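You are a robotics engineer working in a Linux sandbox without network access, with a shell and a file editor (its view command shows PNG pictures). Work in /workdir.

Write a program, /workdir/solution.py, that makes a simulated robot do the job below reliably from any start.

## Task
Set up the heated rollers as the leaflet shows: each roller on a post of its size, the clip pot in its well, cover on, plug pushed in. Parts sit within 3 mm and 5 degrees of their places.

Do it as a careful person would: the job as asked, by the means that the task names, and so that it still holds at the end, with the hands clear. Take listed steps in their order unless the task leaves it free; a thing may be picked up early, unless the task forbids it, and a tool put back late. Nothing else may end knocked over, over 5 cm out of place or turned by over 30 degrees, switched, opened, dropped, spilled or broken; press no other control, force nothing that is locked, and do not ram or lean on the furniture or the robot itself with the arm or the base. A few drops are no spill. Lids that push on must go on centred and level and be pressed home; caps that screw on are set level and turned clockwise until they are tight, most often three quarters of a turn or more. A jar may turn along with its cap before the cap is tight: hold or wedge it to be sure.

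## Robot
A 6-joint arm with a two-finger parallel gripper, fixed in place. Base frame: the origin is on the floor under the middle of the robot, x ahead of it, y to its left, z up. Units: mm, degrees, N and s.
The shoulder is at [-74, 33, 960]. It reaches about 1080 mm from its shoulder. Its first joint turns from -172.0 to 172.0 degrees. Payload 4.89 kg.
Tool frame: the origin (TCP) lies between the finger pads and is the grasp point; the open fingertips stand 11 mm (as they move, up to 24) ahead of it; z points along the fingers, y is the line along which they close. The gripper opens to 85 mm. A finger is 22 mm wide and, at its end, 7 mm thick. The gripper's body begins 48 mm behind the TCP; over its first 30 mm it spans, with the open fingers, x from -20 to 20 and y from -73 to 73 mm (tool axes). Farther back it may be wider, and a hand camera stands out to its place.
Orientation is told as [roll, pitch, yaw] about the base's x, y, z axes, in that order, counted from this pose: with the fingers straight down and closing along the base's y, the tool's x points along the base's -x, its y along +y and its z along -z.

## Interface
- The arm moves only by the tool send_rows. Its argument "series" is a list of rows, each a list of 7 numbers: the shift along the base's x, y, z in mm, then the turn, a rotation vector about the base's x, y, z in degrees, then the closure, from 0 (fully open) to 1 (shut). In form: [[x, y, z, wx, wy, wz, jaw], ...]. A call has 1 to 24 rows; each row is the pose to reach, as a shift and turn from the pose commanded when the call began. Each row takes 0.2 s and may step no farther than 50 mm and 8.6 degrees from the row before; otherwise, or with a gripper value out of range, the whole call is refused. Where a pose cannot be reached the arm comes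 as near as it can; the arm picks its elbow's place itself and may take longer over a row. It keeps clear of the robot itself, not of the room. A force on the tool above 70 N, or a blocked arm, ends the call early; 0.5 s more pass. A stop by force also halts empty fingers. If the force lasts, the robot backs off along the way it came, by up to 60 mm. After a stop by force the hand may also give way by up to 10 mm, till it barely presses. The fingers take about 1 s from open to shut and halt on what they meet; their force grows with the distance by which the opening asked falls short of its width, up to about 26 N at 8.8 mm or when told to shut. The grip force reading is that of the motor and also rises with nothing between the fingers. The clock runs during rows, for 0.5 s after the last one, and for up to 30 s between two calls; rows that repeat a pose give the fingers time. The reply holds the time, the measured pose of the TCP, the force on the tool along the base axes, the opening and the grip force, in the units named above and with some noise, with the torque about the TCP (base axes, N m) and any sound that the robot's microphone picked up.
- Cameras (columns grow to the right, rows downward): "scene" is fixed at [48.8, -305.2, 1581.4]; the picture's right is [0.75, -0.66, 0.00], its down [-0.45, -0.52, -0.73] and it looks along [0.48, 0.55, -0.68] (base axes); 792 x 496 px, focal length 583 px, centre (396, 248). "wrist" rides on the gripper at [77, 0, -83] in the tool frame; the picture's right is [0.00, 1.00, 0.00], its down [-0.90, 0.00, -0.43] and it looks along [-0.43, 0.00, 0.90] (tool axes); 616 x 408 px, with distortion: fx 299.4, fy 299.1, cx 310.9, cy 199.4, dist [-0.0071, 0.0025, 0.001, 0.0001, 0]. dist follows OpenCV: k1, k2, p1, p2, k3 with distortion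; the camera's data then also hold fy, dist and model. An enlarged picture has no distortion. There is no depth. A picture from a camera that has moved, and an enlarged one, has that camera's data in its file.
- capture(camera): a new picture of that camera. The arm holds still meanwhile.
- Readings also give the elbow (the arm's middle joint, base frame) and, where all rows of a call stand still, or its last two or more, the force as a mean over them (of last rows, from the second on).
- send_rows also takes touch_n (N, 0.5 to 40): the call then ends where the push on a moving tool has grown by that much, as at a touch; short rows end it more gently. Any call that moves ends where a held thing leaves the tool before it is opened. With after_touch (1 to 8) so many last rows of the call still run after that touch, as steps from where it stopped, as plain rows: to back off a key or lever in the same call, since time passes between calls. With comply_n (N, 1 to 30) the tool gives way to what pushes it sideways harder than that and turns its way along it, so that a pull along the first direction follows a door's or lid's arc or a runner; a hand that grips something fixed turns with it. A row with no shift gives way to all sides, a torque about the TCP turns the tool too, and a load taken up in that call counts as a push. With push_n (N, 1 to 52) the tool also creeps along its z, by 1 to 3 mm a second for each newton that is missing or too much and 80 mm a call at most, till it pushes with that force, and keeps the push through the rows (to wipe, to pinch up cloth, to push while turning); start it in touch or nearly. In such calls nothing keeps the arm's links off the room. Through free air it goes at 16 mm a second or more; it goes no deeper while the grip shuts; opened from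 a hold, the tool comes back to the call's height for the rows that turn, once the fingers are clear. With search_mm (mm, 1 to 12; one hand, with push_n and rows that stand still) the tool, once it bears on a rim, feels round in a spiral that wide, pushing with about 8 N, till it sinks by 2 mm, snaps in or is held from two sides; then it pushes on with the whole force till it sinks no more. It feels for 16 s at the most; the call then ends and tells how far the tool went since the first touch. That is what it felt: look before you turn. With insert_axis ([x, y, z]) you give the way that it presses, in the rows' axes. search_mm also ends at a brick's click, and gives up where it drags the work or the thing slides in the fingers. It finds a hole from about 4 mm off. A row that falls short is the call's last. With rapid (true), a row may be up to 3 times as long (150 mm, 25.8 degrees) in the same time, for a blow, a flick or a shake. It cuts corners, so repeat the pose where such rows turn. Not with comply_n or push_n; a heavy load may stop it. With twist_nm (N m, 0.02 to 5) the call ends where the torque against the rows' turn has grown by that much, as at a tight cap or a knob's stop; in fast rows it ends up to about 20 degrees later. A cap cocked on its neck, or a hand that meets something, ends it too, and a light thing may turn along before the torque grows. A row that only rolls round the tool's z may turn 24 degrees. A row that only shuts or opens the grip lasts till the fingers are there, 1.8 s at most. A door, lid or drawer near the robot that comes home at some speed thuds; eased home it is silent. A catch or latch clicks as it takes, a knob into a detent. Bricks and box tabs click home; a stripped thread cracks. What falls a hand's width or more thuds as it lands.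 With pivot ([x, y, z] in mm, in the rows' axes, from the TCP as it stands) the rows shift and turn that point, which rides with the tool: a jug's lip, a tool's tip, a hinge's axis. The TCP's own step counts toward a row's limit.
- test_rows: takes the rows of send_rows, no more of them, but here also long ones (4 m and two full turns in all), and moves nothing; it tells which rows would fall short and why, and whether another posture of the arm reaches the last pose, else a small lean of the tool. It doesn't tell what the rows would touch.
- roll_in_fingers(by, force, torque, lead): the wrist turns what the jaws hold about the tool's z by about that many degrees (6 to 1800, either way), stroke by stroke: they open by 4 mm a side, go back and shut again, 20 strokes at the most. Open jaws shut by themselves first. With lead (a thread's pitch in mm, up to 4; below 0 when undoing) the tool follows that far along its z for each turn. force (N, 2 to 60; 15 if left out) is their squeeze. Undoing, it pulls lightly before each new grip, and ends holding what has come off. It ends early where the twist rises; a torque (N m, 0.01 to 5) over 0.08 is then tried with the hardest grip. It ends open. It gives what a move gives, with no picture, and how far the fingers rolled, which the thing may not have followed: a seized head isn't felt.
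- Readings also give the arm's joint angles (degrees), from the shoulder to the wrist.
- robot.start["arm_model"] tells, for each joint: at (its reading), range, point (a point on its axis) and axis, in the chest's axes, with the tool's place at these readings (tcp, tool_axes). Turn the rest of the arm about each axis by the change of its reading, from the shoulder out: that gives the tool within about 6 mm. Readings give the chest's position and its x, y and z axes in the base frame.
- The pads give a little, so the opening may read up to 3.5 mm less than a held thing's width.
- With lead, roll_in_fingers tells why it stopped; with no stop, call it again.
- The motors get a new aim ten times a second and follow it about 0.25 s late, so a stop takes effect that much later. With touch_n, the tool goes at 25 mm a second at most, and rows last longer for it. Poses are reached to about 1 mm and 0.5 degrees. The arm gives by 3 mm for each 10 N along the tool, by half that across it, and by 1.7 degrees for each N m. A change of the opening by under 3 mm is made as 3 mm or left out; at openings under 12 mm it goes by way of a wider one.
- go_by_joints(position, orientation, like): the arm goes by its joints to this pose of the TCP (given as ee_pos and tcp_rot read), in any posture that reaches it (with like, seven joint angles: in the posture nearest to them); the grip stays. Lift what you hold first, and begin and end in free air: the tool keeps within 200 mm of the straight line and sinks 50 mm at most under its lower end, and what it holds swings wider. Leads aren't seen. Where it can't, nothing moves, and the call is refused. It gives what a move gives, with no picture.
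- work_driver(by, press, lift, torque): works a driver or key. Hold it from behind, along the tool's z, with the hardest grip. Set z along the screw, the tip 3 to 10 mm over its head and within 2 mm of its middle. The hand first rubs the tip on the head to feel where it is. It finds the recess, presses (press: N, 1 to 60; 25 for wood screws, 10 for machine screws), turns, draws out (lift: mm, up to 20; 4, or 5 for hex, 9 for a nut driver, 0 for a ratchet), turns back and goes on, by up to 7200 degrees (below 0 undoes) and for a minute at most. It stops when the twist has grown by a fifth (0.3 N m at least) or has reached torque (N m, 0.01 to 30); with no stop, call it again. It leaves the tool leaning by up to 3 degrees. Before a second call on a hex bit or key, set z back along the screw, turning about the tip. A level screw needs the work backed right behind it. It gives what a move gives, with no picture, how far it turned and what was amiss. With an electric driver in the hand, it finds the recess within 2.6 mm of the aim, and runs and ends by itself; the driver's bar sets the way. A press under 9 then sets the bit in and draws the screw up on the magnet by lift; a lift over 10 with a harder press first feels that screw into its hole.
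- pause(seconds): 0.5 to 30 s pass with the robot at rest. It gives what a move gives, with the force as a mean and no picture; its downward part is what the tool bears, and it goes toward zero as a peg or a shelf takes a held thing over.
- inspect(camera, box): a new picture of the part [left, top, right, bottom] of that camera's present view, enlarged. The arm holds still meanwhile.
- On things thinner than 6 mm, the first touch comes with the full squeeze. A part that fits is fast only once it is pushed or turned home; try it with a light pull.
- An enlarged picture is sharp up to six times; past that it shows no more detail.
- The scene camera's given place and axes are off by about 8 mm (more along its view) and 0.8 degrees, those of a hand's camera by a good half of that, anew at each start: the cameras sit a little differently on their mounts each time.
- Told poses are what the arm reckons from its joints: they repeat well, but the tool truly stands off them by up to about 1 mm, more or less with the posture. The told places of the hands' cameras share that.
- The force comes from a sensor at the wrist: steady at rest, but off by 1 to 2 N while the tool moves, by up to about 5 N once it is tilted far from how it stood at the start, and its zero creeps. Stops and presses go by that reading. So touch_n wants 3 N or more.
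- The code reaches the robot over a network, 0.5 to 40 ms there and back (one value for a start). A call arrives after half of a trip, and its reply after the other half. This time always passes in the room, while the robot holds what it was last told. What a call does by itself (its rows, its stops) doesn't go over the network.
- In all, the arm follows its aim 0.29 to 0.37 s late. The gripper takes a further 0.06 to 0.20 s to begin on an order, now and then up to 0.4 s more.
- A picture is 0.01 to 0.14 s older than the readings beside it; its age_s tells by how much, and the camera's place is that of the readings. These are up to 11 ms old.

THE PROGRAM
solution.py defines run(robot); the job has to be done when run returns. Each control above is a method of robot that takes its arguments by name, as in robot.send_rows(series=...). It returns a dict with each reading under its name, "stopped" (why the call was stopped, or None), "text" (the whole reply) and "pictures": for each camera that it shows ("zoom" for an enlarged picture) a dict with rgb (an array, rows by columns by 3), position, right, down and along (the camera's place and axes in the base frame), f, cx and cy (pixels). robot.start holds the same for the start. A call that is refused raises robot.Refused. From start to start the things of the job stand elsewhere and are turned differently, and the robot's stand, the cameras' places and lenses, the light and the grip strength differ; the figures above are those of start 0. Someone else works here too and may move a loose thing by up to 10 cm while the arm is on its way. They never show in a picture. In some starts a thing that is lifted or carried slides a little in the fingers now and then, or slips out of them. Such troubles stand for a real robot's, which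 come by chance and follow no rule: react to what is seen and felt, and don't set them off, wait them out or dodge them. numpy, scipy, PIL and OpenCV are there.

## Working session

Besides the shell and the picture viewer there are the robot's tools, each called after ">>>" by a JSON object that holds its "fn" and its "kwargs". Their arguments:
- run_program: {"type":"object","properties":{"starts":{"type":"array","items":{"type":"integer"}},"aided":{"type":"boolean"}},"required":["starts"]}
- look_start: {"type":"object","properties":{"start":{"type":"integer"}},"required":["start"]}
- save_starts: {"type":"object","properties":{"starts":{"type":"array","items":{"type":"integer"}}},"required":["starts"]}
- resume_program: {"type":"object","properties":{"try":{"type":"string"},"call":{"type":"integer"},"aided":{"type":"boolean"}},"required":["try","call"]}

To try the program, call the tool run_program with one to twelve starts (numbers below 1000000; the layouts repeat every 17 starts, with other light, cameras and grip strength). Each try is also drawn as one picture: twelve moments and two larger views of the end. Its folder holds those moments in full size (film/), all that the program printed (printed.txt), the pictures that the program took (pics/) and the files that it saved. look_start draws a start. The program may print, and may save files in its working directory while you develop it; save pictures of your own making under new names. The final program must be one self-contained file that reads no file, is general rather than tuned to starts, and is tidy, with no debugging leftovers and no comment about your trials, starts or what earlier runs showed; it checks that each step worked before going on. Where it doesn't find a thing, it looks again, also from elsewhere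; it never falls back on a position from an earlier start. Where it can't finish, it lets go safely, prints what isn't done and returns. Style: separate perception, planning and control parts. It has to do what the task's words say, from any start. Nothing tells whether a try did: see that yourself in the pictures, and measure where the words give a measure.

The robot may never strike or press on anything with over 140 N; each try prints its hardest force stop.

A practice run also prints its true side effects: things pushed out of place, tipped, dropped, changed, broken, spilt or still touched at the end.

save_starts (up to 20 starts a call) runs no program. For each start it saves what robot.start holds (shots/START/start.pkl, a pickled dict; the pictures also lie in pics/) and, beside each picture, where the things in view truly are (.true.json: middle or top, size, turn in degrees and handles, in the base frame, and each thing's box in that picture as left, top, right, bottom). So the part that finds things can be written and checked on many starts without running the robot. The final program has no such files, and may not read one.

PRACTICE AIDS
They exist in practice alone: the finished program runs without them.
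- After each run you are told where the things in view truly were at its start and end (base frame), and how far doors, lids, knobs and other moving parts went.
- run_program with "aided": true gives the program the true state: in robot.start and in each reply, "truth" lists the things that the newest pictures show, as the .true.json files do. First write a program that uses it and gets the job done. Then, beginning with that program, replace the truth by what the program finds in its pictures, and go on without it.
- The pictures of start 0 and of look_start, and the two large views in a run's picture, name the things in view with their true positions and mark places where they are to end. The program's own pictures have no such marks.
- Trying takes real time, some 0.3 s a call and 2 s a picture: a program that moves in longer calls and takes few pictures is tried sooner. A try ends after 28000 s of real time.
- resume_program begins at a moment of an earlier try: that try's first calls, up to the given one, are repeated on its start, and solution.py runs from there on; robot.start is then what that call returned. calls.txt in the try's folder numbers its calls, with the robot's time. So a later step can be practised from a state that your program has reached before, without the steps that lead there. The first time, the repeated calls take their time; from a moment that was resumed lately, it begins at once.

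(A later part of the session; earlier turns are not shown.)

>>> {"fn": "run_program", "kwargs": {"starts": [238,239,240,241,243,244,245,246,248,251,253,254], "aided": true}}

```text
start 238: the program ran to its end; ended at 743 s after 410 calls; force stops 0; side effects: none; picture: runs/017_start238/film.png
truly, at the start (base frame, mm): large hair roller middle [594.0, 748.0, 779.0], turned 125.0 degrees; large hair roller middle [632.0, 659.0, 779.0], turned -90.0 degrees; large hair roller middle [500.0, 592.0, 779.0], turned -90.0 degrees; large hair roller middle [583.0, 577.0, 779.0], turned 86.0 degrees; medium hair roller middle [380.0, 695.0, 771.0], turned -53.0 degrees; medium hair roller middle [572.0, 509.0, 779.0], turned 31.0 degrees; medium hair roller middle [645.0, 512.0, 779.0], turned -155.0 degrees; medium hair roller middle [566.0, 659.0, 779.0], turned -90.0 degrees; small hair roller middle [500.0, 659.0, 779.0], turned -90.0 degrees; small hair roller middle [510.0, 497.0, 779.0], turned 36.0 degrees; small hair roller middle [769.0, 667.0, 752.0], turned 89.0 degrees; small hair roller middle [632.0, 592.0, 779.0], turned -90.0 degrees; clip pot middle [708.0, 521.0, 778.0], turned -90.0 degrees; roller cover middle [561.0, -45.0, 791.0], turned 2.0 degrees; heater plug middle [703.0, 90.0, 748.0], turned 90.0 degrees
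truly, at the end (base frame, mm): large hair roller middle [600.0, 368.0, 829.0], turned 94.0 degrees; large hair roller middle [601.0, 312.0, 829.0], turned -120.0 degrees; large hair roller middle [601.0, 256.0, 829.0], turned -120.0 degrees; large hair roller middle [601.0, 424.0, 829.0], turned -63.0 degrees; medium hair roller middle [552.0, 423.0, 829.0], turned 168.0 degrees; medium hair roller middle [551.0, 311.0, 829.0], turned 15.0 degrees; medium hair roller middle [552.0, 256.0, 829.0], turned -140.0 degrees; medium hair roller middle [552.0, 367.0, 829.0], turned -90.0 degrees; small hair roller middle [507.0, 255.0, 829.0], turned -106.0 degrees; small hair roller middle [507.0, 368.0, 829.0], turned 105.0 degrees; small hair roller middle [507.0, 423.0, 829.0], turned 81.0 degrees; small hair roller middle [507.0, 312.0, 829.0], turned -105.0 degrees; clip pot middle [555.0, 203.0, 820.0], turned -119.0 degrees; roller cover middle [550.0, 253.0, 878.0], turned -75.0 degrees; heater plug middle [703.0, 90.0, 748.0], turned 90.0 degrees; roller heater middle [555.0, 310.0, 793.0], turned -90.0 degrees
Looking again: injected drop.
Looking again: a medium roller is not where it was seen.
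Looking again: injected drop.
Looking again: injected drop.
Looking again: the next thing is out of reach.
Looking again: the next thing is out of reach.
Looking again: the next thing is out of reach.
Looking again: the next thing is out of reach.
Looking again: the next thing is out of reach.
Looking again: the next thing is out of reach.
Looking again: the next thing is out of reach.
Looking again: the next thing is out of reach.
Not done, as too many steps failed: cover, plug.

start 239: the program ran to its end; ended at 645 s after 352 calls; force stops 0; side effects: none; picture: runs/017_start239/film.png
truly, at the start (base frame, mm): large hair roller middle [716.0, 453.0, 779.0], turned -52.0 degrees; large hair roller middle [682.0, 358.0, 779.0], turned -90.0 degrees; large hair roller middle [550.0, 291.0, 779.0], turned -90.0 degrees; large hair roller middle [616.0, 291.0, 779.0], turned -90.0 degrees; medium hair roller middle [452.0, 412.0, 771.0], turned 99.0 degrees; medium hair roller middle [616.0, 224.0, 779.0], turned -90.0 degrees; medium hair roller middle [682.0, 224.0, 779.0], turned -90.0 degrees; medium hair roller middle [616.0, 358.0, 779.0], turned -90.0 degrees; small hair roller middle [527.0, 341.0, 779.0], turned -46.0 degrees; small hair roller middle [550.0, 224.0, 779.0], turned -90.0 degrees; small hair roller middle [740.0, 341.0, 779.0], turned -150.0 degrees; small hair roller middle [682.0, 291.0, 779.0], turned -90.0 degrees; clip pot middle [742.0, 200.0, 778.0], turned 93.0 degrees; roller cover middle [605.0, -380.0, 791.0], turned -7.0 degrees; heater plug middle [754.0, -210.0, 748.0], turned 90.0 degrees; roller heater middle [605.0, 10.0, 793.0], turned -90.0 degrees
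truly, at the end (base frame, mm): large hair roller middle [651.0, 67.0, 829.0], turned -97.0 degrees; large hair roller middle [651.0, 123.0, 829.0], turned -135.0 degrees; large hair roller middle [651.0, 11.0, 829.0], turned -120.0 degrees; large hair roller middle [650.0, -45.0, 829.0], turned -90.0 degrees; medium hair roller middle [602.0, 123.0, 829.0], turned 54.0 degrees; medium hair roller middle [602.0, 67.0, 829.0], turned -105.0 degrees; medium hair roller middle [602.0, -45.0, 829.0], turned -90.0 degrees; medium hair roller middle [602.0, 11.0, 829.0], turned -135.0 degrees; small hair roller middle [557.0, 123.0, 829.0], turned -61.0 degrees; small hair roller middle [557.0, -45.0, 829.0], turned -105.0 degrees; small hair roller middle [557.0, 67.0, 829.0], turned -180.0 degrees; small hair roller middle [557.0, 11.0, 829.0], turned -120.0 degrees; clip pot middle [605.0, -99.0, 820.0], turned 33.0 degrees; roller cover middle [612.0, 10.0, 845.0], turned 91.0 degrees; heater plug middle [754.0, -210.0, 748.0], turned 90.0 degrees; roller heater middle [605.0, 10.0, 793.0], turned -90.0 degrees
Looking again: injected drop.
Looking again: a large roller is not where it was seen.
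Looking again: injected drop.
Looking again: injected drop.
Looking again: the next thing is out of reach.
Looking again: the next thing is out of reach.
Looking again: the next thing is out of reach.
Looking again: the next thing is out of reach.
Looking again: the next thing is out of reach.
Looking again: the next thing is out of reach.
Looking again: the next thing is out of reach.
Looking again: the next thing is out of reach.
Not done, as too many steps failed: cover, plug.

start 240: the program ran to its end; ended at 502 s after 290 calls; force stops 0; side effects: none; picture: runs/017_start240/film.png
truly, at the start (base frame, mm): large hair roller middle [664.0, 506.0, 779.0], turned -111.0 degrees; large hair roller middle [732.0, 409.0, 779.0], turned -90.0 degrees; large hair roller middle [600.0, 342.0, 779.0], turned -90.0 degrees; large hair roller middle [661.0, 307.0, 779.0], turned -8.0 degrees; medium hair roller middle [483.0, 469.0, 771.0], turned -175.0 degrees; medium hair roller middle [678.0, 228.0, 776.0], turned -163.0 degrees; medium hair roller middle [746.0, 243.0, 779.0], turned -87.0 degrees; medium hair roller middle [666.0, 409.0, 779.0], turned -90.0 degrees; small hair roller middle [600.0, 409.0, 779.0], turned -90.0 degrees; small hair roller middle [600.0, 275.0, 779.0], turned -90.0 degrees; small hair roller middle [696.0, 455.0, 779.0], turned -169.0 degrees; small hair roller middle [727.0, 311.0, 779.0], turned 106.0 degrees; clip pot middle [820.0, 396.0, 778.0], turned -153.0 degrees; roller cover middle [588.0, -299.0, 791.0], turned 92.0 degrees; heater plug middle [804.0, -160.0, 748.0], turned 90.0 degrees; roller heater middle [655.0, 60.0, 793.0], turned -90.0 degrees
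truly, at the end (base frame, mm): large hair roller middle [701.0, 5.0, 830.0], turned -126.0 degrees; large hair roller middle [700.0, 61.0, 829.0], turned -119.0 degrees; large hair roller middle [701.0, 174.0, 829.0], turned -105.0 degrees; large hair roller middle [701.0, 118.0, 829.0], turned -23.0 degrees; medium hair roller middle [652.0, 5.0, 829.0], turned 167.0 degrees; medium hair roller middle [652.0, 173.0, 829.0], turned -103.0 degrees; medium hair roller middle [652.0, 62.0, 829.0], turned -144.0 degrees; medium hair roller middle [652.0, 118.0, 829.0], turned -120.0 degrees; small hair roller middle [607.0, 174.0, 829.0], turned 130.0 degrees; small hair roller middle [607.0, 117.0, 829.0], turned -106.0 degrees; small hair roller middle [607.0, 5.0, 829.0], turned 175.0 degrees; small hair roller middle [607.0, 62.0, 829.0], turned 75.0 degrees; clip pot middle [655.0, -48.0, 820.0], turned 162.0 degrees; roller cover middle [645.0, -5.0, 846.0], turned 90.0 degrees; heater plug middle [804.0, -160.0, 748.0], turned 90.0 degrees; roller heater middle [655.0, 60.0, 793.0], turned -90.0 degrees
Looking again: injected drop.
Looking again: injected drop.
Looking again: injected drop.
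Looking again: the next thing is out of reach.
Looking again: the next thing is out of reach.
Looking again: the next thing is out of reach.
Looking again: the next thing is out of reach.
Looking again: the next thing is out of reach.
Looking again: the next thing is out of reach.
Looking again: the next thing is out of reach.
Looking again: the next thing is out of reach.
Not done, as too many steps failed: cover, plug.

start 241: the program ran to its end; ended at 768 s after 434 calls; force stops 0; side effects: none; picture: runs/017_start241/film.png
truly, at the start (base frame, mm): large hair roller middle [701.0, 528.0, 779.0], turned 11.0 degrees; large hair roller middle [632.0, 658.0, 779.0], turned -90.0 degrees; large hair roller middle [500.0, 591.0, 779.0], turned -90.0 degrees; large hair roller middle [566.0, 591.0, 779.0], turned -90.0 degrees; medium hair roller middle [409.0, 733.0, 771.0], turned -130.0 degrees; medium hair roller middle [566.0, 524.0, 779.0], turned -90.0 degrees; medium hair roller middle [647.0, 561.0, 779.0], turned 172.0 degrees; medium hair roller middle [566.0, 658.0, 779.0], turned -90.0 degrees; small hair roller middle [500.0, 658.0, 779.0], turned -90.0 degrees; small hair roller middle [500.0, 524.0, 779.0], turned -90.0 degrees; small hair roller middle [616.0, 752.0, 779.0], turned 3.0 degrees; small hair roller middle [554.0, 473.0, 775.0], turned -89.0 degrees; clip pot middle [705.0, 596.0, 778.0], turned 176.0 degrees; roller cover middle [507.0, -74.0, 791.0], turned 8.0 degrees; heater plug middle [704.0, 90.0, 748.0], turned 90.0 degrees; roller heater middle [555.0, 310.0, 793.0], turned -90.0 degrees
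truly, at the end (base frame, mm): large hair roller middle [601.0, 368.0, 829.0], turned 11.0 degrees; large hair roller middle [601.0, 423.0, 829.0], turned -96.0 degrees; large hair roller middle [601.0, 311.0, 829.0], turned -120.0 degrees; large hair roller middle [601.0, 256.0, 829.0], turned -90.0 degrees; medium hair roller middle [552.0, 255.0, 829.0], turned -145.0 degrees; medium hair roller middle [551.0, 311.0, 829.0], turned -120.0 degrees; medium hair roller middle [552.0, 423.0, 829.0], turned 157.0 degrees; medium hair roller middle [552.0, 367.0, 829.0], turned -105.0 degrees; small hair roller middle [507.0, 312.0, 829.0], turned -120.0 degrees; small hair roller middle [507.0, 255.0, 829.0], turned -105.0 degrees; small hair roller middle [507.0, 367.0, 829.0], turned -11.0 degrees; small hair roller middle [507.0, 423.0, 829.0], turned -30.0 degrees; clip pot middle [555.0, 202.0, 820.0], turned 147.0 degrees; roller cover middle [555.0, 315.0, 845.0], turned 90.0 degrees; heater plug middle [586.0, 156.0, 764.0], turned 1.0 degrees; roller heater middle [555.0, 310.0, 793.0], turned -90.0 degrees
Looking again: injected drop.
Looking again: a large roller is not where it was seen.
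Looking again: a large roller is not where it was seen.
Looking again: injected drop.
Looking again: injected drop.
Looking again: the next thing is out of reach.
Looking again: the next thing is out of reach.
Looking again: the next thing is out of reach.
Looking again: the next thing is out of reach.
Looking again: the next thing is out of reach.
Looking again: the next thing is out of reach.
Looking again: the next thing is out of reach.
Looking again: injected drop.
Done: rollers and pot seated, cover on, plug in.

start 243: the program ran to its end; ended at 3482 s after 1501 calls; force stops 0; side effects: none; picture: runs/017_start243/film.png
truly, at the start (base frame, mm): large hair roller middle [576.0, 571.0, 779.0], turned 141.0 degrees; large hair roller middle [632.0, 508.0, 779.0], turned -90.0 degrees; large hair roller middle [500.0, 441.0, 779.0], turned -90.0 degrees; large hair roller middle [566.0, 441.0, 779.0], turned -90.0 degrees; medium hair roller middle [315.0, 571.0, 771.0], turned 84.0 degrees; medium hair roller middle [566.0, 374.0, 779.0], turned -90.0 degrees; medium hair roller middle [632.0, 374.0, 779.0], turned -90.0 degrees; medium hair roller middle [566.0, 508.0, 779.0], turned -90.0 degrees; small hair roller middle [500.0, 508.0, 779.0], turned -90.0 degrees; small hair roller middle [493.0, 389.0, 779.0], turned -156.0 degrees; small hair roller middle [691.0, 570.0, 779.0], turned -134.0 degrees; small hair roller middle [655.0, 437.0, 779.0], turned 129.0 degrees; clip pot middle [704.0, 491.0, 778.0], turned -93.0 degrees; roller cover middle [627.0, -190.0, 791.0], turned 8.0 degrees; heater plug middle [704.0, -60.0, 748.0], turned 90.0 degrees; roller heater middle [555.0, 160.0, 793.0], turned -90.0 degrees
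truly, at the end (base frame, mm): large hair roller middle [601.0, 217.0, 829.0], turned 111.0 degrees; large hair roller middle [601.0, 161.0, 829.0], turned -120.0 degrees; large hair roller middle [601.0, 274.0, 829.0], turned -90.0 degrees; large hair roller middle [601.0, 105.0, 829.0], turned -90.0 degrees; medium hair roller middle [606.0, 384.0, 779.0], turned 60.0 degrees; medium hair roller middle [552.0, 273.0, 829.0], turned -105.0 degrees; medium hair roller middle [542.0, 195.0, 814.0], turned -112.0 degrees; medium hair roller middle [552.0, 105.0, 829.0], turned -120.0 degrees; small hair roller middle [500.0, 509.0, 779.0], turned -90.0 degrees; small hair roller middle [493.0, 389.0, 779.0], turned -156.0 degrees; small hair roller middle [691.0, 570.0, 779.0], turned -134.0 degrees; small hair roller middle [655.0, 437.0, 779.0], turned 129.0 degrees; clip pot middle [704.0, 491.0, 778.0], turned -93.0 degrees; roller cover middle [627.0, -190.0, 791.0], turned 8.0 degrees; heater plug middle [704.0, -60.0, 748.0], turned 90.0 degrees; roller heater middle [555.0, 160.0, 793.0], turned -90.0 degrees
Looking again: injected drop.
Not done, as too many steps failed: 2 x medium roller, 4 x small roller, 1 x clip pot, cover, plug.

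start 244: the program ran to its end; ended at 496 s after 300 calls; force stops 0; side effects: none; picture: runs/017_start244/film.png
truly, at the start (base frame, mm): large hair roller middle [688.0, 561.0, 779.0], turned -91.0 degrees; large hair roller middle [644.0, 484.0, 779.0], turned -71.0 degrees; large hair roller middle [498.0, 433.0, 779.0], turned -90.0 degrees; large hair roller middle [564.0, 433.0, 779.0], turned -90.0 degrees; medium hair roller middle [475.0, 584.0, 779.0], turned -31.0 degrees; medium hair roller middle [564.0, 366.0, 779.0], turned -90.0 degrees; medium hair roller middle [625.0, 379.0, 779.0], turned 48.0 degrees; medium hair roller middle [565.0, 500.0, 779.0], turned -90.0 degrees; small hair roller middle [499.0, 500.0, 779.0], turned -90.0 degrees; small hair roller middle [498.0, 366.0, 779.0], turned -90.0 degrees; small hair roller middle [563.0, 555.0, 779.0], turned 19.0 degrees; small hair roller middle [630.0, 432.0, 779.0], turned -90.0 degrees; clip pot middle [751.0, 340.0, 774.0], turned -94.0 degrees; roller cover middle [493.0, -182.0, 791.0], turned 105.0 degrees; heater plug middle [704.0, -60.0, 748.0], turned 90.0 degrees; roller heater middle [555.0, 160.0, 793.0], turned -90.0 degrees
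truly, at the end (base frame, mm): large hair roller middle [603.0, 163.0, 829.0], turned -120.0 degrees; large hair roller middle [601.0, 275.0, 829.0], turned -86.0 degrees; large hair roller middle [602.0, 219.0, 829.0], turned -120.0 degrees; large hair roller middle [604.0, 107.0, 829.0], turned -90.0 degrees; medium hair roller middle [554.0, 162.0, 829.0], turned -74.0 degrees; medium hair roller middle [553.0, 218.0, 829.0], turned -105.0 degrees; medium hair roller middle [554.0, 106.0, 829.0], turned 46.0 degrees; medium hair roller middle [552.0, 274.0, 829.0], turned -89.0 degrees; small hair roller middle [507.0, 273.0, 829.0], turned -105.0 degrees; small hair roller middle [509.0, 162.0, 829.0], turned -120.0 degrees; small hair roller middle [508.0, 218.0, 829.0], turned -14.0 degrees; small hair roller middle [509.0, 106.0, 829.0], turned -104.0 degrees; clip pot middle [559.0, 53.0, 820.0], turned -125.0 degrees; roller cover middle [557.0, 161.0, 841.0], turned -90.0 degrees; heater plug middle [589.0, 8.0, 764.0], turned 3.0 degrees; roller heater middle [557.0, 161.0, 793.0], turned -89.0 degrees
Looking again: injected drop.
Looking again: injected drop.
Looking again: injected drop.
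Looking again: injected drop.
Done: rollers and pot seated, cover on, plug in.

start 245: the program ran to its end; ended at 3357 s after 1446 calls; force stops 0; side effects: none; picture: runs/017_start245/film.png
truly, at the start (base frame, mm): large hair roller middle [669.0, -72.0, 779.0], turned -143.0 degrees; large hair roller middle [682.0, -141.0, 779.0], turned -90.0 degrees; large hair roller middle [538.0, -195.0, 779.0], turned 103.0 degrees; large hair roller middle [616.0, -208.0, 779.0], turned -90.0 degrees; medium hair roller middle [467.0, -105.0, 771.0], turned 61.0 degrees; medium hair roller middle [603.0, -322.0, 776.0], turned -85.0 degrees; medium hair roller middle [707.0, -292.0, 779.0], turned -173.0 degrees; medium hair roller middle [600.0, -262.0, 779.0], turned -9.0 degrees; small hair roller middle [610.0, -153.0, 779.0], turned -50.0 degrees; small hair roller middle [530.0, -276.0, 779.0], turned -3.0 degrees; small hair roller middle [749.0, -50.0, 779.0], turned 172.0 degrees; small hair roller middle [559.0, -327.0, 775.0], turned -103.0 degrees; clip pot middle [750.0, -200.0, 778.0], turned 65.0 degrees; roller cover middle [671.0, -838.0, 791.0], turned 178.0 degrees; heater plug middle [754.0, -710.0, 748.0], turned 90.0 degrees; roller board middle [655.0, -175.0, 744.0], turned -90.0 degrees
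truly, at the end (base frame, mm): large hair roller middle [652.0, -489.0, 829.0], turned -171.0 degrees; large hair roller middle [651.0, -545.0, 829.0], turned -90.0 degrees; large hair roller middle [651.0, -433.0, 829.0], turned 88.0 degrees; large hair roller middle [651.0, -377.0, 829.0], turned -75.0 degrees; medium hair roller middle [602.0, -545.0, 829.0], turned 90.0 degrees; medium hair roller middle [685.0, -234.0, 779.0], turned -75.0 degrees; medium hair roller middle [616.0, -472.0, 851.0], turned -152.0 degrees; medium hair roller middle [602.0, -377.0, 829.0], turned -9.0 degrees; small hair roller middle [610.0, -153.0, 779.0], turned -50.0 degrees; small hair roller middle [530.0, -276.0, 779.0], turned -3.0 degrees; small hair roller middle [749.0, -50.0, 779.0], turned 172.0 degrees; small hair roller middle [559.0, -327.0, 775.0], turned -104.0 degrees; clip pot middle [750.0, -200.0, 778.0], turned 65.0 degrees; roller cover middle [671.0, -838.0, 791.0], turned 178.0 degrees; heater plug middle [754.0, -710.0, 748.0], turned 90.0 degrees; roller heater middle [605.0, -490.0, 793.0], turned -90.0 degrees
Looking again: injected drop.
Looking again: a move ended early (stopped in row 3: the held thing left the tool; the commanded pose is now the measured one).
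Not done, as too many steps failed: 2 x medium roller, 4 x small roller, 1 x clip pot, cover, plug.

start 246: the program ran to its end; ended at 811 s after 453 calls; force stops 0; side effects: none; picture: runs/017_start246/film.png
truly, at the start (base frame, mm): large hair roller middle [731.0, 533.0, 779.0], turned -30.0 degrees; large hair roller middle [632.0, 559.0, 779.0], turned -90.0 degrees; large hair roller middle [500.0, 492.0, 779.0], turned -90.0 degrees; large hair roller middle [566.0, 492.0, 779.0], turned -90.0 degrees; medium hair roller middle [435.0, 640.0, 771.0], turned 40.0 degrees; medium hair roller middle [549.0, 400.0, 779.0], turned -22.0 degrees; medium hair roller middle [632.0, 392.0, 779.0], turned -33.0 degrees; medium hair roller middle [566.0, 559.0, 779.0], turned -90.0 degrees; small hair roller middle [499.0, 540.0, 779.0], turned -115.0 degrees; small hair roller middle [490.0, 412.0, 779.0], turned 118.0 degrees; small hair roller middle [709.0, 434.0, 779.0], turned 13.0 degrees; small hair roller middle [632.0, 492.0, 779.0], turned -90.0 degrees; clip pot middle [704.0, 714.0, 762.0], turned 171.0 degrees; roller cover middle [533.0, -126.0, 791.0], turned -97.0 degrees; heater plug middle [704.0, -10.0, 748.0], turned 90.0 degrees; roller heater middle [555.0, 210.0, 793.0], turned -90.0 degrees
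truly, at the end (base frame, mm): large hair roller middle [601.0, 156.0, 829.0], turned -29.0 degrees; large hair roller middle [601.0, 212.0, 829.0], turned -120.0 degrees; large hair roller middle [601.0, 324.0, 829.0], turned -19.0 degrees; large hair roller middle [601.0, 268.0, 829.0], turned -120.0 degrees; medium hair roller middle [552.0, 211.0, 829.0], turned 11.0 degrees; medium hair roller middle [552.0, 156.0, 829.0], turned -48.0 degrees; medium hair roller middle [551.0, 323.0, 829.0], turned -156.0 degrees; medium hair roller middle [552.0, 268.0, 829.0], turned -120.0 degrees; small hair roller middle [507.0, 155.0, 829.0], turned -110.0 degrees; clip pot middle [555.0, 101.0, 820.0], turned -125.0 degrees; roller cover middle [555.0, 209.0, 841.0], turned -90.0 degrees; heater plug middle [585.0, 57.0, 764.0], turned 1.0 degrees; roller heater middle [555.0, 210.0, 793.0], turned -90.0 degrees; heater cord middle [821.0, -50.0, 772.0]
Looking again: injected drop.
Looking again: a medium roller is not where it was seen.
Looking again: injected drop.
Looking again: injected drop.
Looking again: injected drop.
Done: rollers and pot seated, cover on, plug in.

start 248: the program ran to its end; ended at 675 s after 371 calls; force stops 0; side effects: none; picture: runs/017_start248/film.png
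truly, at the start (base frame, mm): large hair roller middle [699.0, 701.0, 779.0], turned 16.0 degrees; large hair roller middle [632.0, 659.0, 779.0], turned -90.0 degrees; large hair roller middle [500.0, 592.0, 779.0], turned -90.0 degrees; large hair roller middle [562.0, 611.0, 779.0], turned -91.0 degrees; medium hair roller middle [498.0, 740.0, 779.0], turned 52.0 degrees; medium hair roller middle [576.0, 496.0, 779.0], turned 49.0 degrees; medium hair roller middle [632.0, 525.0, 779.0], turned -90.0 degrees; medium hair roller middle [566.0, 659.0, 779.0], turned -90.0 degrees; small hair roller middle [500.0, 659.0, 779.0], turned -90.0 degrees; small hair roller middle [512.0, 517.0, 779.0], turned 174.0 degrees; small hair roller middle [684.0, 623.0, 779.0], turned 126.0 degrees; small hair roller middle [632.0, 592.0, 779.0], turned -90.0 degrees; clip pot middle [746.0, 474.0, 774.0], turned 180.0 degrees; roller cover middle [502.0, -16.0, 791.0], turned 75.0 degrees; heater plug middle [704.0, 90.0, 748.0], turned 90.0 degrees
truly, at the end (base frame, mm): large hair roller middle [601.0, 367.0, 829.0], turned -44.0 degrees; large hair roller middle [601.0, 255.0, 830.0], turned -66.0 degrees; large hair roller middle [601.0, 424.0, 829.0], turned 96.0 degrees; large hair roller middle [601.0, 311.0, 829.0], turned -76.0 degrees; medium hair roller middle [552.0, 367.0, 829.0], turned 21.0 degrees; medium hair roller middle [552.0, 424.0, 829.0], turned 34.0 degrees; medium hair roller middle [552.0, 311.0, 829.0], turned -105.0 degrees; medium hair roller middle [552.0, 255.0, 829.0], turned -120.0 degrees; small hair roller middle [507.0, 255.0, 829.0], turned -120.0 degrees; small hair roller middle [507.0, 367.0, 829.0], turned 160.0 degrees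; small hair roller middle [507.0, 311.0, 829.0], turned 111.0 degrees; small hair roller middle [507.0, 423.0, 829.0], turned -105.0 degrees; clip pot middle [556.0, 203.0, 820.0], turned -168.0 degrees; roller cover middle [545.0, 255.0, 846.0], turned 90.0 degrees; heater plug middle [704.0, 90.0, 748.0], turned 90.0 degrees; roller heater middle [555.0, 310.0, 793.0], turned -90.0 degrees
Looking again: injected drop.
Looking again: injected drop.
Looking again: injected drop.
Looking again: the next thing is out of reach.
Looking again: the next thing is out of reach.
Looking again: the next thing is out of reach.
Looking again: the next thing is out of reach.
Looking again: the next thing is out of reach.
Looking again: the next thing is out of reach.
Looking again: the next thing is out of reach.
Looking again: the next thing is out of reach.
Not done, as too many steps failed: cover, plug.

start 251: the program ran to its end; ended at 621 s after 373 calls; force stops 0; side effects: none; picture: runs/017_start251/film.png
truly, at the start (base frame, mm): large hair roller middle [783.0, 690.0, 779.0], turned -49.0 degrees; large hair roller middle [682.0, 608.0, 779.0], turned -90.0 degrees; large hair roller middle [550.0, 542.0, 779.0], turned -90.0 degrees; large hair roller middle [616.0, 541.0, 779.0], turned -90.0 degrees; medium hair roller middle [587.0, 677.0, 779.0], turned 69.0 degrees; medium hair roller middle [632.0, 446.0, 779.0], turned 61.0 degrees; medium hair roller middle [696.0, 451.0, 779.0], turned -155.0 degrees; medium hair roller middle [628.0, 600.0, 779.0], turned 43.0 degrees; small hair roller middle [565.0, 604.0, 779.0], turned 36.0 degrees; small hair roller middle [557.0, 423.0, 775.0], turned 96.0 degrees; small hair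 roller middle [648.0, 709.0, 779.0], turned 137.0 degrees; small hair roller middle [666.0, 506.0, 779.0], turned 155.0 degrees; clip pot middle [763.0, 531.0, 778.0], turned 6.0 degrees; roller cover middle [541.0, -124.0, 791.0], turned 29.0 degrees; heater plug middle [754.0, 40.0, 748.0], turned 90.0 degrees
truly, at the end (base frame, mm): large hair roller middle [651.0, 317.0, 829.0], turned -53.0 degrees; large hair roller middle [650.0, 205.0, 829.0], turned -112.0 degrees; large hair roller middle [651.0, 373.0, 829.0], turned 105.0 degrees; large hair roller middle [651.0, 261.0, 829.0], turned -91.0 degrees; medium hair roller middle [602.0, 317.0, 829.0], turned 28.0 degrees; medium hair roller middle [602.0, 261.0, 829.0], turned 75.0 degrees; medium hair roller middle [602.0, 373.0, 829.0], turned -141.0 degrees; medium hair roller middle [602.0, 205.0, 829.0], turned 43.0 degrees; small hair roller middle [557.0, 205.0, 829.0], turned 6.0 degrees; small hair roller middle [557.0, 373.0, 829.0], turned 159.0 degrees; small hair roller middle [557.0, 317.0, 829.0], turned 122.0 degrees; small hair roller middle [558.0, 261.0, 829.0], turned -178.0 degrees; clip pot middle [605.0, 153.0, 820.0], turned -24.0 degrees; roller cover middle [591.0, 132.0, 849.0], turned 77.0 degrees; heater plug middle [754.0, 40.0, 748.0], turned 90.0 degrees; roller heater middle [605.0, 260.0, 793.0], turned -90.0 degrees
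Looking again: injected drop.
Looking again: a move ended early (stopped in row 3: the held thing left the tool; the commanded pose is now the measured one).
Looking again: injected drop.
Looking again: a move ended early (stopped in row 4: the held thing left the tool; the commanded pose is now the measured one).
Looking again: injected drop.
Looking again: the next thing is out of reach.
Looking again: the next thing is out of reach.
Looking again: the next thing is out of reach.
Looking again: the next thing is out of reach.
Looking again: the next thing is out of reach.
Looking again: the next thing is out of reach.
Looking again: the next thing is out of reach.
Looking again: the next thing is out of reach.
Not done, as too many steps failed: cover, plug.

start 253: the program ran to its end; ended at 1014 s after 640 calls; force stops 0; side effects: none; picture: runs/017_start253/film.png
truly, at the start (base frame, mm): large hair roller middle [687.0, 795.0, 779.0], turned -22.0 degrees; large hair roller middle [673.0, 709.0, 779.0], turned -87.0 degrees; large hair roller middle [545.0, 634.0, 779.0], turned -87.0 degrees; large hair roller middle [610.0, 638.0, 779.0], turned -87.0 degrees; medium hair roller middle [417.0, 776.0, 771.0], turned -146.0 degrees; medium hair roller middle [614.0, 571.0, 779.0], turned -87.0 degrees; medium hair roller middle [669.0, 578.0, 779.0], turned 107.0 degrees; medium hair roller middle [607.0, 705.0, 779.0], turned -87.0 degrees; small hair roller middle [541.0, 701.0, 779.0], turned -87.0 degrees; small hair roller middle [557.0, 580.0, 779.0], turned 178.0 degrees; small hair roller middle [768.0, 680.0, 779.0], turned 85.0 degrees; small hair roller middle [676.0, 642.0, 779.0], turned -87.0 degrees; clip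 pot middle [781.0, 566.0, 778.0], turned -28.0 degrees; roller cover middle [604.0, -20.0, 791.0], turned -21.0 degrees; heater plug middle [753.0, 140.0, 748.0], turned 90.0 degrees; roller heater middle [605.0, 360.0, 793.0], turned -90.0 degrees
truly, at the end (base frame, mm): large hair roller middle [651.0, 474.0, 829.0], turned -113.0 degrees; large hair roller middle [651.0, 418.0, 829.0], turned -131.0 degrees; large hair roller middle [651.0, 305.0, 829.0], turned -149.0 degrees; large hair roller middle [651.0, 362.0, 829.0], turned -117.0 degrees; medium hair roller middle [602.0, 417.0, 829.0], turned -177.0 degrees; medium hair roller middle [601.0, 361.0, 829.0], turned -117.0 degrees; medium hair roller middle [602.0, 473.0, 829.0], turned 89.0 degrees; medium hair roller middle [602.0, 305.0, 829.0], turned -85.0 degrees; small hair roller middle [557.0, 306.0, 829.0], turned -102.0 degrees; small hair roller middle [557.0, 361.0, 829.0], turned 178.0 degrees; small hair roller middle [557.0, 417.0, 829.0], turned 70.0 degrees; small hair roller middle [557.0, 473.0, 829.0], turned -96.0 degrees; clip pot middle [605.0, 252.0, 820.0], turned 3.0 degrees; roller cover middle [769.0, 31.0, 791.0], turned 54.0 degrees; heater plug middle [758.0, 103.0, 748.0], turned 102.0 degrees; roller heater middle [605.0, 360.0, 793.0], turned -90.0 degrees
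Looking again: injected drop.
Looking again: a move ended early (stopped in row 3: the held thing left the tool; the commanded pose is now the measured one).
Looking again: injected drop.
Looking again: injected drop.
Looking again: the cover is not where it was seen.
Looking again: the cover is not where it was seen.
Looking again: the cover is not where it was seen.
Looking again: the cover is not where it was seen.
Looking again: the cover is not where it was seen.
Looking again: the cover is not where it was seen.
Looking again: the cover is not where it was seen.
Looking again: the plug is not to be seen.
Looking again: the plug is not to be seen.
Looking again: the plug is not to be seen.
Looking again: the plug is not to be seen.
Looking again: the plug is not to be seen.
Looking again: the plug is not to be seen.
Looking again: the plug is not to be seen.
Looking again: the plug is not to be seen.
Looking again: the plug is not to be seen.
Not done, as too many steps failed: plug.

start 254: the program ran to its end; ended at 680 s after 365 calls; force stops 0; side effects: none; picture: runs/017_start254/film.png
truly, at the start (base frame, mm): large hair roller middle [528.0, 847.0, 758.0], turned 5.0 degrees; large hair roller middle [616.0, 704.0, 779.0], turned 176.0 degrees; large hair roller middle [440.0, 620.0, 758.0], turned -98.0 degrees; large hair roller middle [566.0, 642.0, 779.0], turned -90.0 degrees; medium hair roller middle [418.0, 775.0, 771.0], turned 70.0 degrees; medium hair roller middle [566.0, 575.0, 779.0], turned -90.0 degrees; medium hair roller middle [632.0, 575.0, 779.0], turned -90.0 degrees; medium hair roller middle [551.0, 707.0, 779.0], turned 163.0 degrees; small hair roller middle [500.0, 709.0, 779.0], turned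 -90.0 degrees; small hair roller middle [503.0, 546.0, 779.0], turned -62.0 degrees; small hair roller middle [694.0, 500.0, 752.0], turned 178.0 degrees; small hair roller middle [650.0, 642.0, 779.0], turned 93.0 degrees; clip pot middle [720.0, 729.0, 778.0], turned -70.0 degrees; roller cover middle [571.0, -38.0, 791.0], turned -5.0 degrees; heater plug middle [703.0, 140.0, 748.0], turned 90.0 degrees; roller heater middle [555.0, 360.0, 793.0], turned -90.0 degrees
truly, at the end (base frame, mm): large hair roller middle [600.0, 473.0, 829.0], turned 150.0 degrees; large hair roller middle [600.0, 361.0, 829.0], turned 146.0 degrees; large hair roller middle [600.0, 417.0, 829.0], turned -65.0 degrees; large hair roller middle [600.0, 305.0, 829.0], turned -91.0 degrees; medium hair roller middle [551.0, 305.0, 829.0], turned 55.0 degrees; medium hair roller middle [551.0, 473.0, 829.0], turned -105.0 degrees; medium hair roller middle [552.0, 362.0, 829.0], turned -105.0 degrees; medium hair roller middle [551.0, 417.0, 829.0], turned 148.0 degrees; small hair roller middle [507.0, 418.0, 829.0], turned -105.0 degrees; small hair roller middle [506.0, 305.0, 829.0], turned -76.0 degrees; small hair roller middle [507.0, 473.0, 829.0], turned -17.0 degrees; small hair roller middle [507.0, 362.0, 829.0], turned 78.0 degrees; clip pot middle [555.0, 252.0, 820.0], turned -100.0 degrees; roller cover middle [545.0, 361.0, 845.0], turned 90.0 degrees; heater plug middle [703.0, 140.0, 748.0], turned 90.0 degrees; roller heater middle [555.0, 360.0, 793.0], turned -90.0 degrees
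Looking again: injected drop.
Looking again: injected drop.
Looking again: injected drop.
Looking again: the next thing is out of reach.
Looking again: the next thing is out of reach.
Looking again: the next thing is out of reach.
Looking again: the next thing is out of reach.
Looking again: the next thing is out of reach.
Looking again: the next thing is out of reach.
Looking again: the next thing is out of reach.
Looking again: the next thing is out of reach.
Not done, as too many steps failed: cover, plug.
```

```bash
cd /workdir && grep -h INJECT runs/017*/log.txt | cut -c1-130; for s in 243 245; do n=$(grep -n INJECT runs/017_start$s/log.txt | head -1 | cut -d: -f1); sed -n "$n,\$p" runs/017_start$s/log.txt | grep -v "small roller\|#.*survey\|clip pot" | head -60 | cut -c1-190; echo; done
```

```text
  46.2 INJECT drop large roller about [-65.3  39.5 194. ] None []
 306.3 INJECT drop medium roller about [-202.3  -78.7  168.9] None []
 651.0 INJECT drop cover about [  0.   0. 244.] None []
  91.4 INJECT drop large roller about [-56.8  46.3 194. ] None []
 305.2 INJECT drop small roller about [-30.4 -54.1 195.2] None ['heard: thud']
 548.7 INJECT drop cover about [ -0.   0. 244.] None []
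 175.1 INJECT drop medium roller about [ -0.8  -2.7 194.6] None []
 230.6 INJECT drop small roller about [-123.9  -50.2  195.2] None []
 406.6 INJECT drop cover about [  0.   0. 244.] None []
  86.2 INJECT drop large roller about [-98.4  50.8 186.8] None []
 323.5 INJECT drop large roller about [ -78.5 -114.9  194. ] None ['heard: thud']
 574.8 INJECT drop cover about [  0.   0. 244.] None []
 705.9 INJECT drop plug about [239.8  30.   53. ] None []
 128.5 INJECT drop medium roller about [ 16.8   8.7 194.6] None []
 106.0 INJECT drop large roller about [-196.6   63.8  174.1] None []
 137.8 INJECT drop large roller about [-112.8   46.3  194. ] None []
 367.9 INJECT drop cover about [228.8 -40.7 244. ] None []
 426.6 INJECT drop plug about [229.  109.   53.2] None []
 132.1 INJECT drop medium roller about [ 19.1  12.4 194.6] None []
 106.8 INJECT drop large roller about [-112.8   46.3  194. ] None []
 489.9 INJECT drop small roller about [ -0.8 -47.6 195.2] None ['heard: thud']
 674.8 INJECT drop cover about [126.7  -8.5 244. ] None []
 749.8 INJECT drop plug about [235.1  63.8  53.1] None []
  43.3 INJECT drop large roller about [-258.3   70.5  194. ] None ['heard: thud']
  72.2 INJECT drop large roller about [-70.7   8.3 194. ] None []
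 581.3 INJECT drop cover about [  0.   0. 244.] None []
  69.1 INJECT drop large roller about [-303.    74.9  194. ] None ['heard: thud']
 187.4 INJECT drop large roller about [-174.2   75.4  176.9] None ['heard: thud']
 529.8 INJECT drop cover about [ 42.7  -7.1 244. ] None []
 242.5 INJECT drop medium roller about [-147.8   19.9  194.6] None ['heard: thud']
 434.7 INJECT drop small roller about [-88.6 -28.7 195.2] None ['heard: thud']
 599.2 INJECT drop cover about [135.7  -0.5 244. ] None []
 126.6 INJECT drop large roller about [-56.8  46.3 194. ] None []
 288.9 INJECT drop large roller about [-112.8   46.3  194. ] None []
 585.2 INJECT drop cover about [  0.   0. 244.] None []
 128.5 INJECT drop medium roller about [ 16.8   8.7 194.6] None []
 130.0 PRINT Looking again: injected drop.
 133.4 #21 review_heater
 133.4    fit track_heater [ 0.2 -0.1  0. ] [0. 0. 0.] share 0.92
 142.3 survey: taken 4 missing [0, 0, 0, 0] mat [-314.8   50.6    0. ] leaf [-61.8 215.7   0. ] H [555.2 159.5 740.6] -89.91 mount [ 1.5  4.9 -0.4  0.2 -0.2 -0.3] gains [109.1 100.  102.5]
 142.3       medium roller [-411.5 -239.4   31. ] 0 0.82 280 err[ 0.1 -0.4  0.6] ttilt 0
 142.3       medium roller [-213.8   11.6   39. ] 0 0.79 1564 err[ 0.4 -1.7  0.6] ttilt 0
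 142.3       medium roller [-348.3   12.6   39. ] 0 0.90 1563 err[ 1.2 -1.2  0.6] ttilt 0
 142.3       medium roller [-35.2 -12.5  74. ] 90 0.72 0 err[ 0.6 -0.3  0.6] ttilt 90
 149.9 #25 sight_part
 149.9    sighted [-0.3  0.   0. ] 0.81 err[ 0.9 -1.2  0.6] ttilt 0
 149.9 TAKE medium roller [-348.3   12.2   39. ] home [55.2 -2.7 89. ] slant 0 tilt 0 cost 0.2
 155.3    send 16 {'touch_n': 6.0}  F [-0.2  0.  -0.1] [-348.4   12.6   66.8] 
 157.8    took 32.1
 161.2 #26 line_up
 161.2    fit held [-0.  -0.9 -0.4] [-0.1  0.   0. ] share 0.89
 161.2    fit track_heater [ 0.3 -0.2  0. ] [ 0.   0.  -0.1] share 0.73
 165.7    send 14 {'touch_n': 7.0} stopped in row 14: the force on the tool changed by as much  F [0.6 0.  1.5] [ 54.7  -1.6 116.8] 
 165.7    release, off [-0.7  0.1 -0.6] [-0.2 -0.3  0.1]
 168.3 #27 confirm_part
 168.3    fit confirm_part [0.3 0.1 0.3] [ 0.   0.3 -0. ] share 0.80
 172.8 #28 sight_part
 172.8    sighted [0.6 0.4 0. ] 0.82 err[ 1.  -1.2  0.6] ttilt 0
 172.8 TAKE medium roller [-214.5   12.    39. ] home [-112.8   -2.7   89. ] slant 0 tilt 0 cost 0.3
 176.9    send 15 {'touch_n': 6.0}  F [0.3 0.1 0.8] [-213.4   12.3   67.3] 
 180.2    took 32.1
 181.6 #29 line_up
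 181.6    fit held [ 0.  -0.6  0. ] [-0.1  0.   0. ] share 0.87
 181.6    fit track_heater [-0.3  0.1  0. ] [0. 0. 0.] share 0.82
 186.2    send 14 {'touch_n': 7.0} stopped in row 14: the force on the tool changed by as much  F [0.2 0.  1.3] [-113.6   -1.6  117.3] 
 186.2    release, off [-0.9  0.4 -0.6] [0.2 0.  0. ]
 188.6 #30 confirm_part
 188.6    fit confirm_part [ 0.1 -0.3  0.1] [-0.1  0.2 -0. ] share 0.82
 194.4 #31 sight_part
 194.4    sighted [1.2 0.2 0. ] 0.91 err[ 1.3 -0.2  0.6] ttilt 0
 194.4 TAKE medium roller [-411.4 -238.6   31. ] aside [-404.9   -9.6   39. ] slant 0 tilt 0 cost 0.0
 200.5    send 16 {'touch_n': 6.0}  F [0.5 0.  0. ] [-412.  -239.1   58.7] 
 203.1    took 31.5
 210.2    send 21 {'touch_n': 4.0} stopped in row 21: the force on the tool changed by as much  F [0.3 0.2 0.2] [-405.5  -10.1   66.9] 
 210.2    release, off [ 0.2  0.7 -0.2] [-0.2 -0.1  0.1]
 217.2 #32 sight_part
 217.2    sighted [0.4 0.1 0. ] 0.87 err[ 0.7 -0.5  0.6] ttilt 0
 217.2 TAKE medium roller [-405.    -9.2   39. ] aside [-404.8   20.4   39. ] slant 0 tilt 0 cost 0.0
 223.5    send 16 {'touch_n': 6.0}  F [0.5 0.  0.3] [-404.8   -9.    66.3] 
 226.7    took 31.5
 232.8    send 21 {'touch_n': 4.0} stopped in row 21: the force on the tool changed by as much  F [0.4 0.2 1. ] [-405.3   20.2   66.6] 
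 232.8    release, off [0.  0.5 0.1] [-0.3 -0.   0.4]
 239.1 #33 sight_part
 239.1    sighted [ 0.3 -0.   0. ] 0.86 err[ 1.6 -0.7  0.6] ttilt 0
 239.1 TAKE medium roller [-404.8   20.6   39. ] aside [-404.8   50.4   39. ] slant 0 tilt 0 cost 0.0
 245.1    send 15 {'touch_n': 6.0}  F [-0.2 -0.3  0. ] [-404.9   20.7   67.2] 
 247.6    took 31.5
 253.7    send 21 {'touch_n': 4.0} stopped in row 21: the force on the tool changed by as much  F [ 0.9 -0.5  0.6] [-405.2   50.5   67.4] 
 253.7    release, off [-0.3  0.3 -0.7] [ 0.1 -0.1 -0.2]
 260.4 #34 sight_part
 260.4    sighted [ 0.2 -0.8  0. ] 0.84 err[ 1.5 -0.4  0.6] ttilt 0
 260.4 TAKE medium roller [-404.    50.5   39. ] aside [-374.8   50.3   39. ] slant 0 tilt 0 cost 0.0
 266.6    send 15 {'touch_n': 6.0}  F [ 0.8  0.2 -0.5] [-403.5   50.2   67.3] 
 269.8    took 31.5
 276.0    send 21 {'touch_n': 4.0} stopped in row 21: the force on the tool changed by as much  F [0.5 0.4 0.3] [-375.2   50.5   67.5] 

 132.1 INJECT drop medium roller about [ 19.1  12.4 194.6] None []
 133.8 PRINT Looking again: injected drop.
 137.2 #21 review_heater
 137.2    fit track_heater [-0.4 -0.7  0. ] [ 0.   0.  -0.1] share 0.74
 146.1 survey: taken 4 missing [0, 0, 0, 0] mat [-314.8   50.8    0. ] leaf [-111.6  269.7    0. ] H [ 604.8 -489.   740.1] -89.92 mount [-0.5  5.2  2.3  0.   0.2 -0.3] gains [100.  101.7 10
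 146.1       medium roller [-166.9   -1.3   37.6] 22 0.84 1026 err[ 0.3 -0.1  1.6] ttilt 21
 146.1       medium roller [-384.5 -137.6   31. ] 0 0.75 1476 err[-0.3  0.3  0.1] ttilt 0
 146.1       medium roller [-226.7   -3.1   39. ] 0 0.80 1581 err[ 1.4 -0.2  0.1] ttilt 0
 146.1       medium roller [-18.6  14.6 101.7] 105 0.38 125 err[ 3.4  1.6 -9.2] ttilt 55
 152.8 #25 sight_part
 152.8    sighted [-0.5  0.4  0. ] 0.73 err[0.9 0.1 0.1] ttilt 0
 152.8 TAKE medium roller [-227.1   -3.6   39. ] home [-112.8   -2.7   89. ] slant 0 tilt 0 cost 0.7
 156.9    send 15 {'touch_n': 6.0}  F [-0.2  0.1  0.3] [-226.7   -3.5   66.5] 
 159.7    took 31.6
 161.2 #26 line_up
 161.2    fit held [-0.   0.4 -0.3] [ 0.  -0.1  0. ] share 0.81
 161.2    fit track_heater [0.5 0.4 0. ] [0. 0. 0.] share 0.79
 165.8    send 14 {'touch_n': 7.0} stopped in row 14: the force on the tool changed by as much  F [ 0.2 -0.3  0.9] [-112.1   -2.8  116.8] 
 165.8    release, off [-0.3 -0.3 -0.5] [-0.4 -0.2 -0. ]
 168.4 #27 confirm_part
 168.4    fit confirm_part [-0.1  0.4  0.5] [ 0.2  0.4 -0. ] share 0.75
 172.6 #28 sight_part
 172.6    sighted [ 1.2 -0.4  0. ] 0.79 err[ 0.8 -0.1  0.1] ttilt 0
 172.6 TAKE medium roller [-384.6 -136.9   31. ] home [55.2 -2.7 89. ] slant 0 tilt 0 cost 0.9
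 177.8    send 16 {'touch_n': 6.0}  F [-0.1 -0.1  0.1] [-385.  -137.3   58.1] 
 180.6    took 30.8
 184.5 #29 line_up
 184.5    fit held [-0.1  0.1 -0.9] [ 0.1 -0.1 -0. ] share 0.79
 184.5    fit track_heater [-0.2 -0.9  0. ] [ 0.  0. -0.] share 0.51
 189.2    send 14 {'touch_n': 7.0} stopped in row 14: the force on the tool changed by as much  F [ 0.2 -0.2  1.4] [ 55.6  -2.7 116.6] 
 189.2    release, off [ 0.1 -0.3 -0.9] [ 0.3 -0.3  0. ]
 191.8 #30 confirm_part
 191.8    fit confirm_part [ 0.2 -0.3  0.3] [0.  0.5 0. ] share 0.81
 197.5 #31 examine
 200.4 #32 examine
 200.4 examined medium roller [-167.1   -1.1   37.4] axis [0.4 0.  0.9] 21 0.76 382 moved [-0.3 -0.7 -0.1] err[0.1 0.8 1.5] ttilt 21
 206.5 #33 sight_part
 206.5    sighted [-0.  -0.3  0. ] 0.70 err[0.1 0.4 1.5] ttilt 21
 206.5 TAKE medium roller [-166.7   -1.2   37.4] aside [-225.2   21.    39. ] slant 45 tilt 28 cost 13.0
 212.6    send 16 {'touch_n': 6.0}  F [ 0.1  0.3 -0.2] [-180.1    5.8   39.2] 
 215.4    took 32.0
 222.1    send 21 {'touch_n': 4.0} stopped in row 21: the force on the tool changed by as much  F [-0.5  0.5 -0.1] [-239.7   25.1   36.9] 
 222.1    release, off [ 0.1  0.2 -0.6] [ 0.  -0.1 -0.3]
 230.6 #34 sight_part
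 230.6    sighted [ 0.2 -1.5  0. ] 0.57 err[ 0.4 -0.6  0.1] ttilt 0
 230.6 TAKE medium roller [-223.7   21.2   39. ] aside [-225.2   51.    39. ] slant 0 tilt 0 cost 0.1
 237.2    send 15 {'touch_n': 6.0}  F [0.5 1.1 0.2] [-223.8   21.3   66.7] 
 239.8    took 31.2
 245.9    send 21 {'touch_n': 4.0} stopped in row 21: the force on the tool changed by as much  F [1.  0.7 0.8] [-225.    51.    66.9] 
 245.9    release, off [-0.2  0.1 -0.3] [ 0.1 -0.3  0. ]
 252.7 #35 sight_part
 252.7    sighted [ 0.6 -0.3  0. ] 0.60 err[-0.2 -0.4  0.1] ttilt 0
 252.7 TAKE medium roller [-224.9   51.6   39. ] aside [-225.2   81.    39. ] slant 0 tilt 0 cost 0.1
 258.2    send 15 {'touch_n': 6.0}  F [0.1 0.3 0.4] [-224.9   51.    66.9] 
 261.4    took 31.2
 267.6    send 21 {'touch_n': 4.0} stopped in row 21: the force on the tool changed by as much  F [ 0.4 -0.3  1.1] [-225.2   81.2   67.1] 
 267.6    release, off [ 0.1  0.2 -0.5] [-0.1 -0.3  0.1]
 274.5 #36 sight_part
 274.5    sighted [ 0.7 -0.4  0. ] 0.59 err[-0.1 -0.4  0.1] ttilt 0
 274.5 TAKE medium roller [-224.8   81.6   39. ] aside [-225.2   51.    39. ] slant 0 tilt 0 cost 0.1
```

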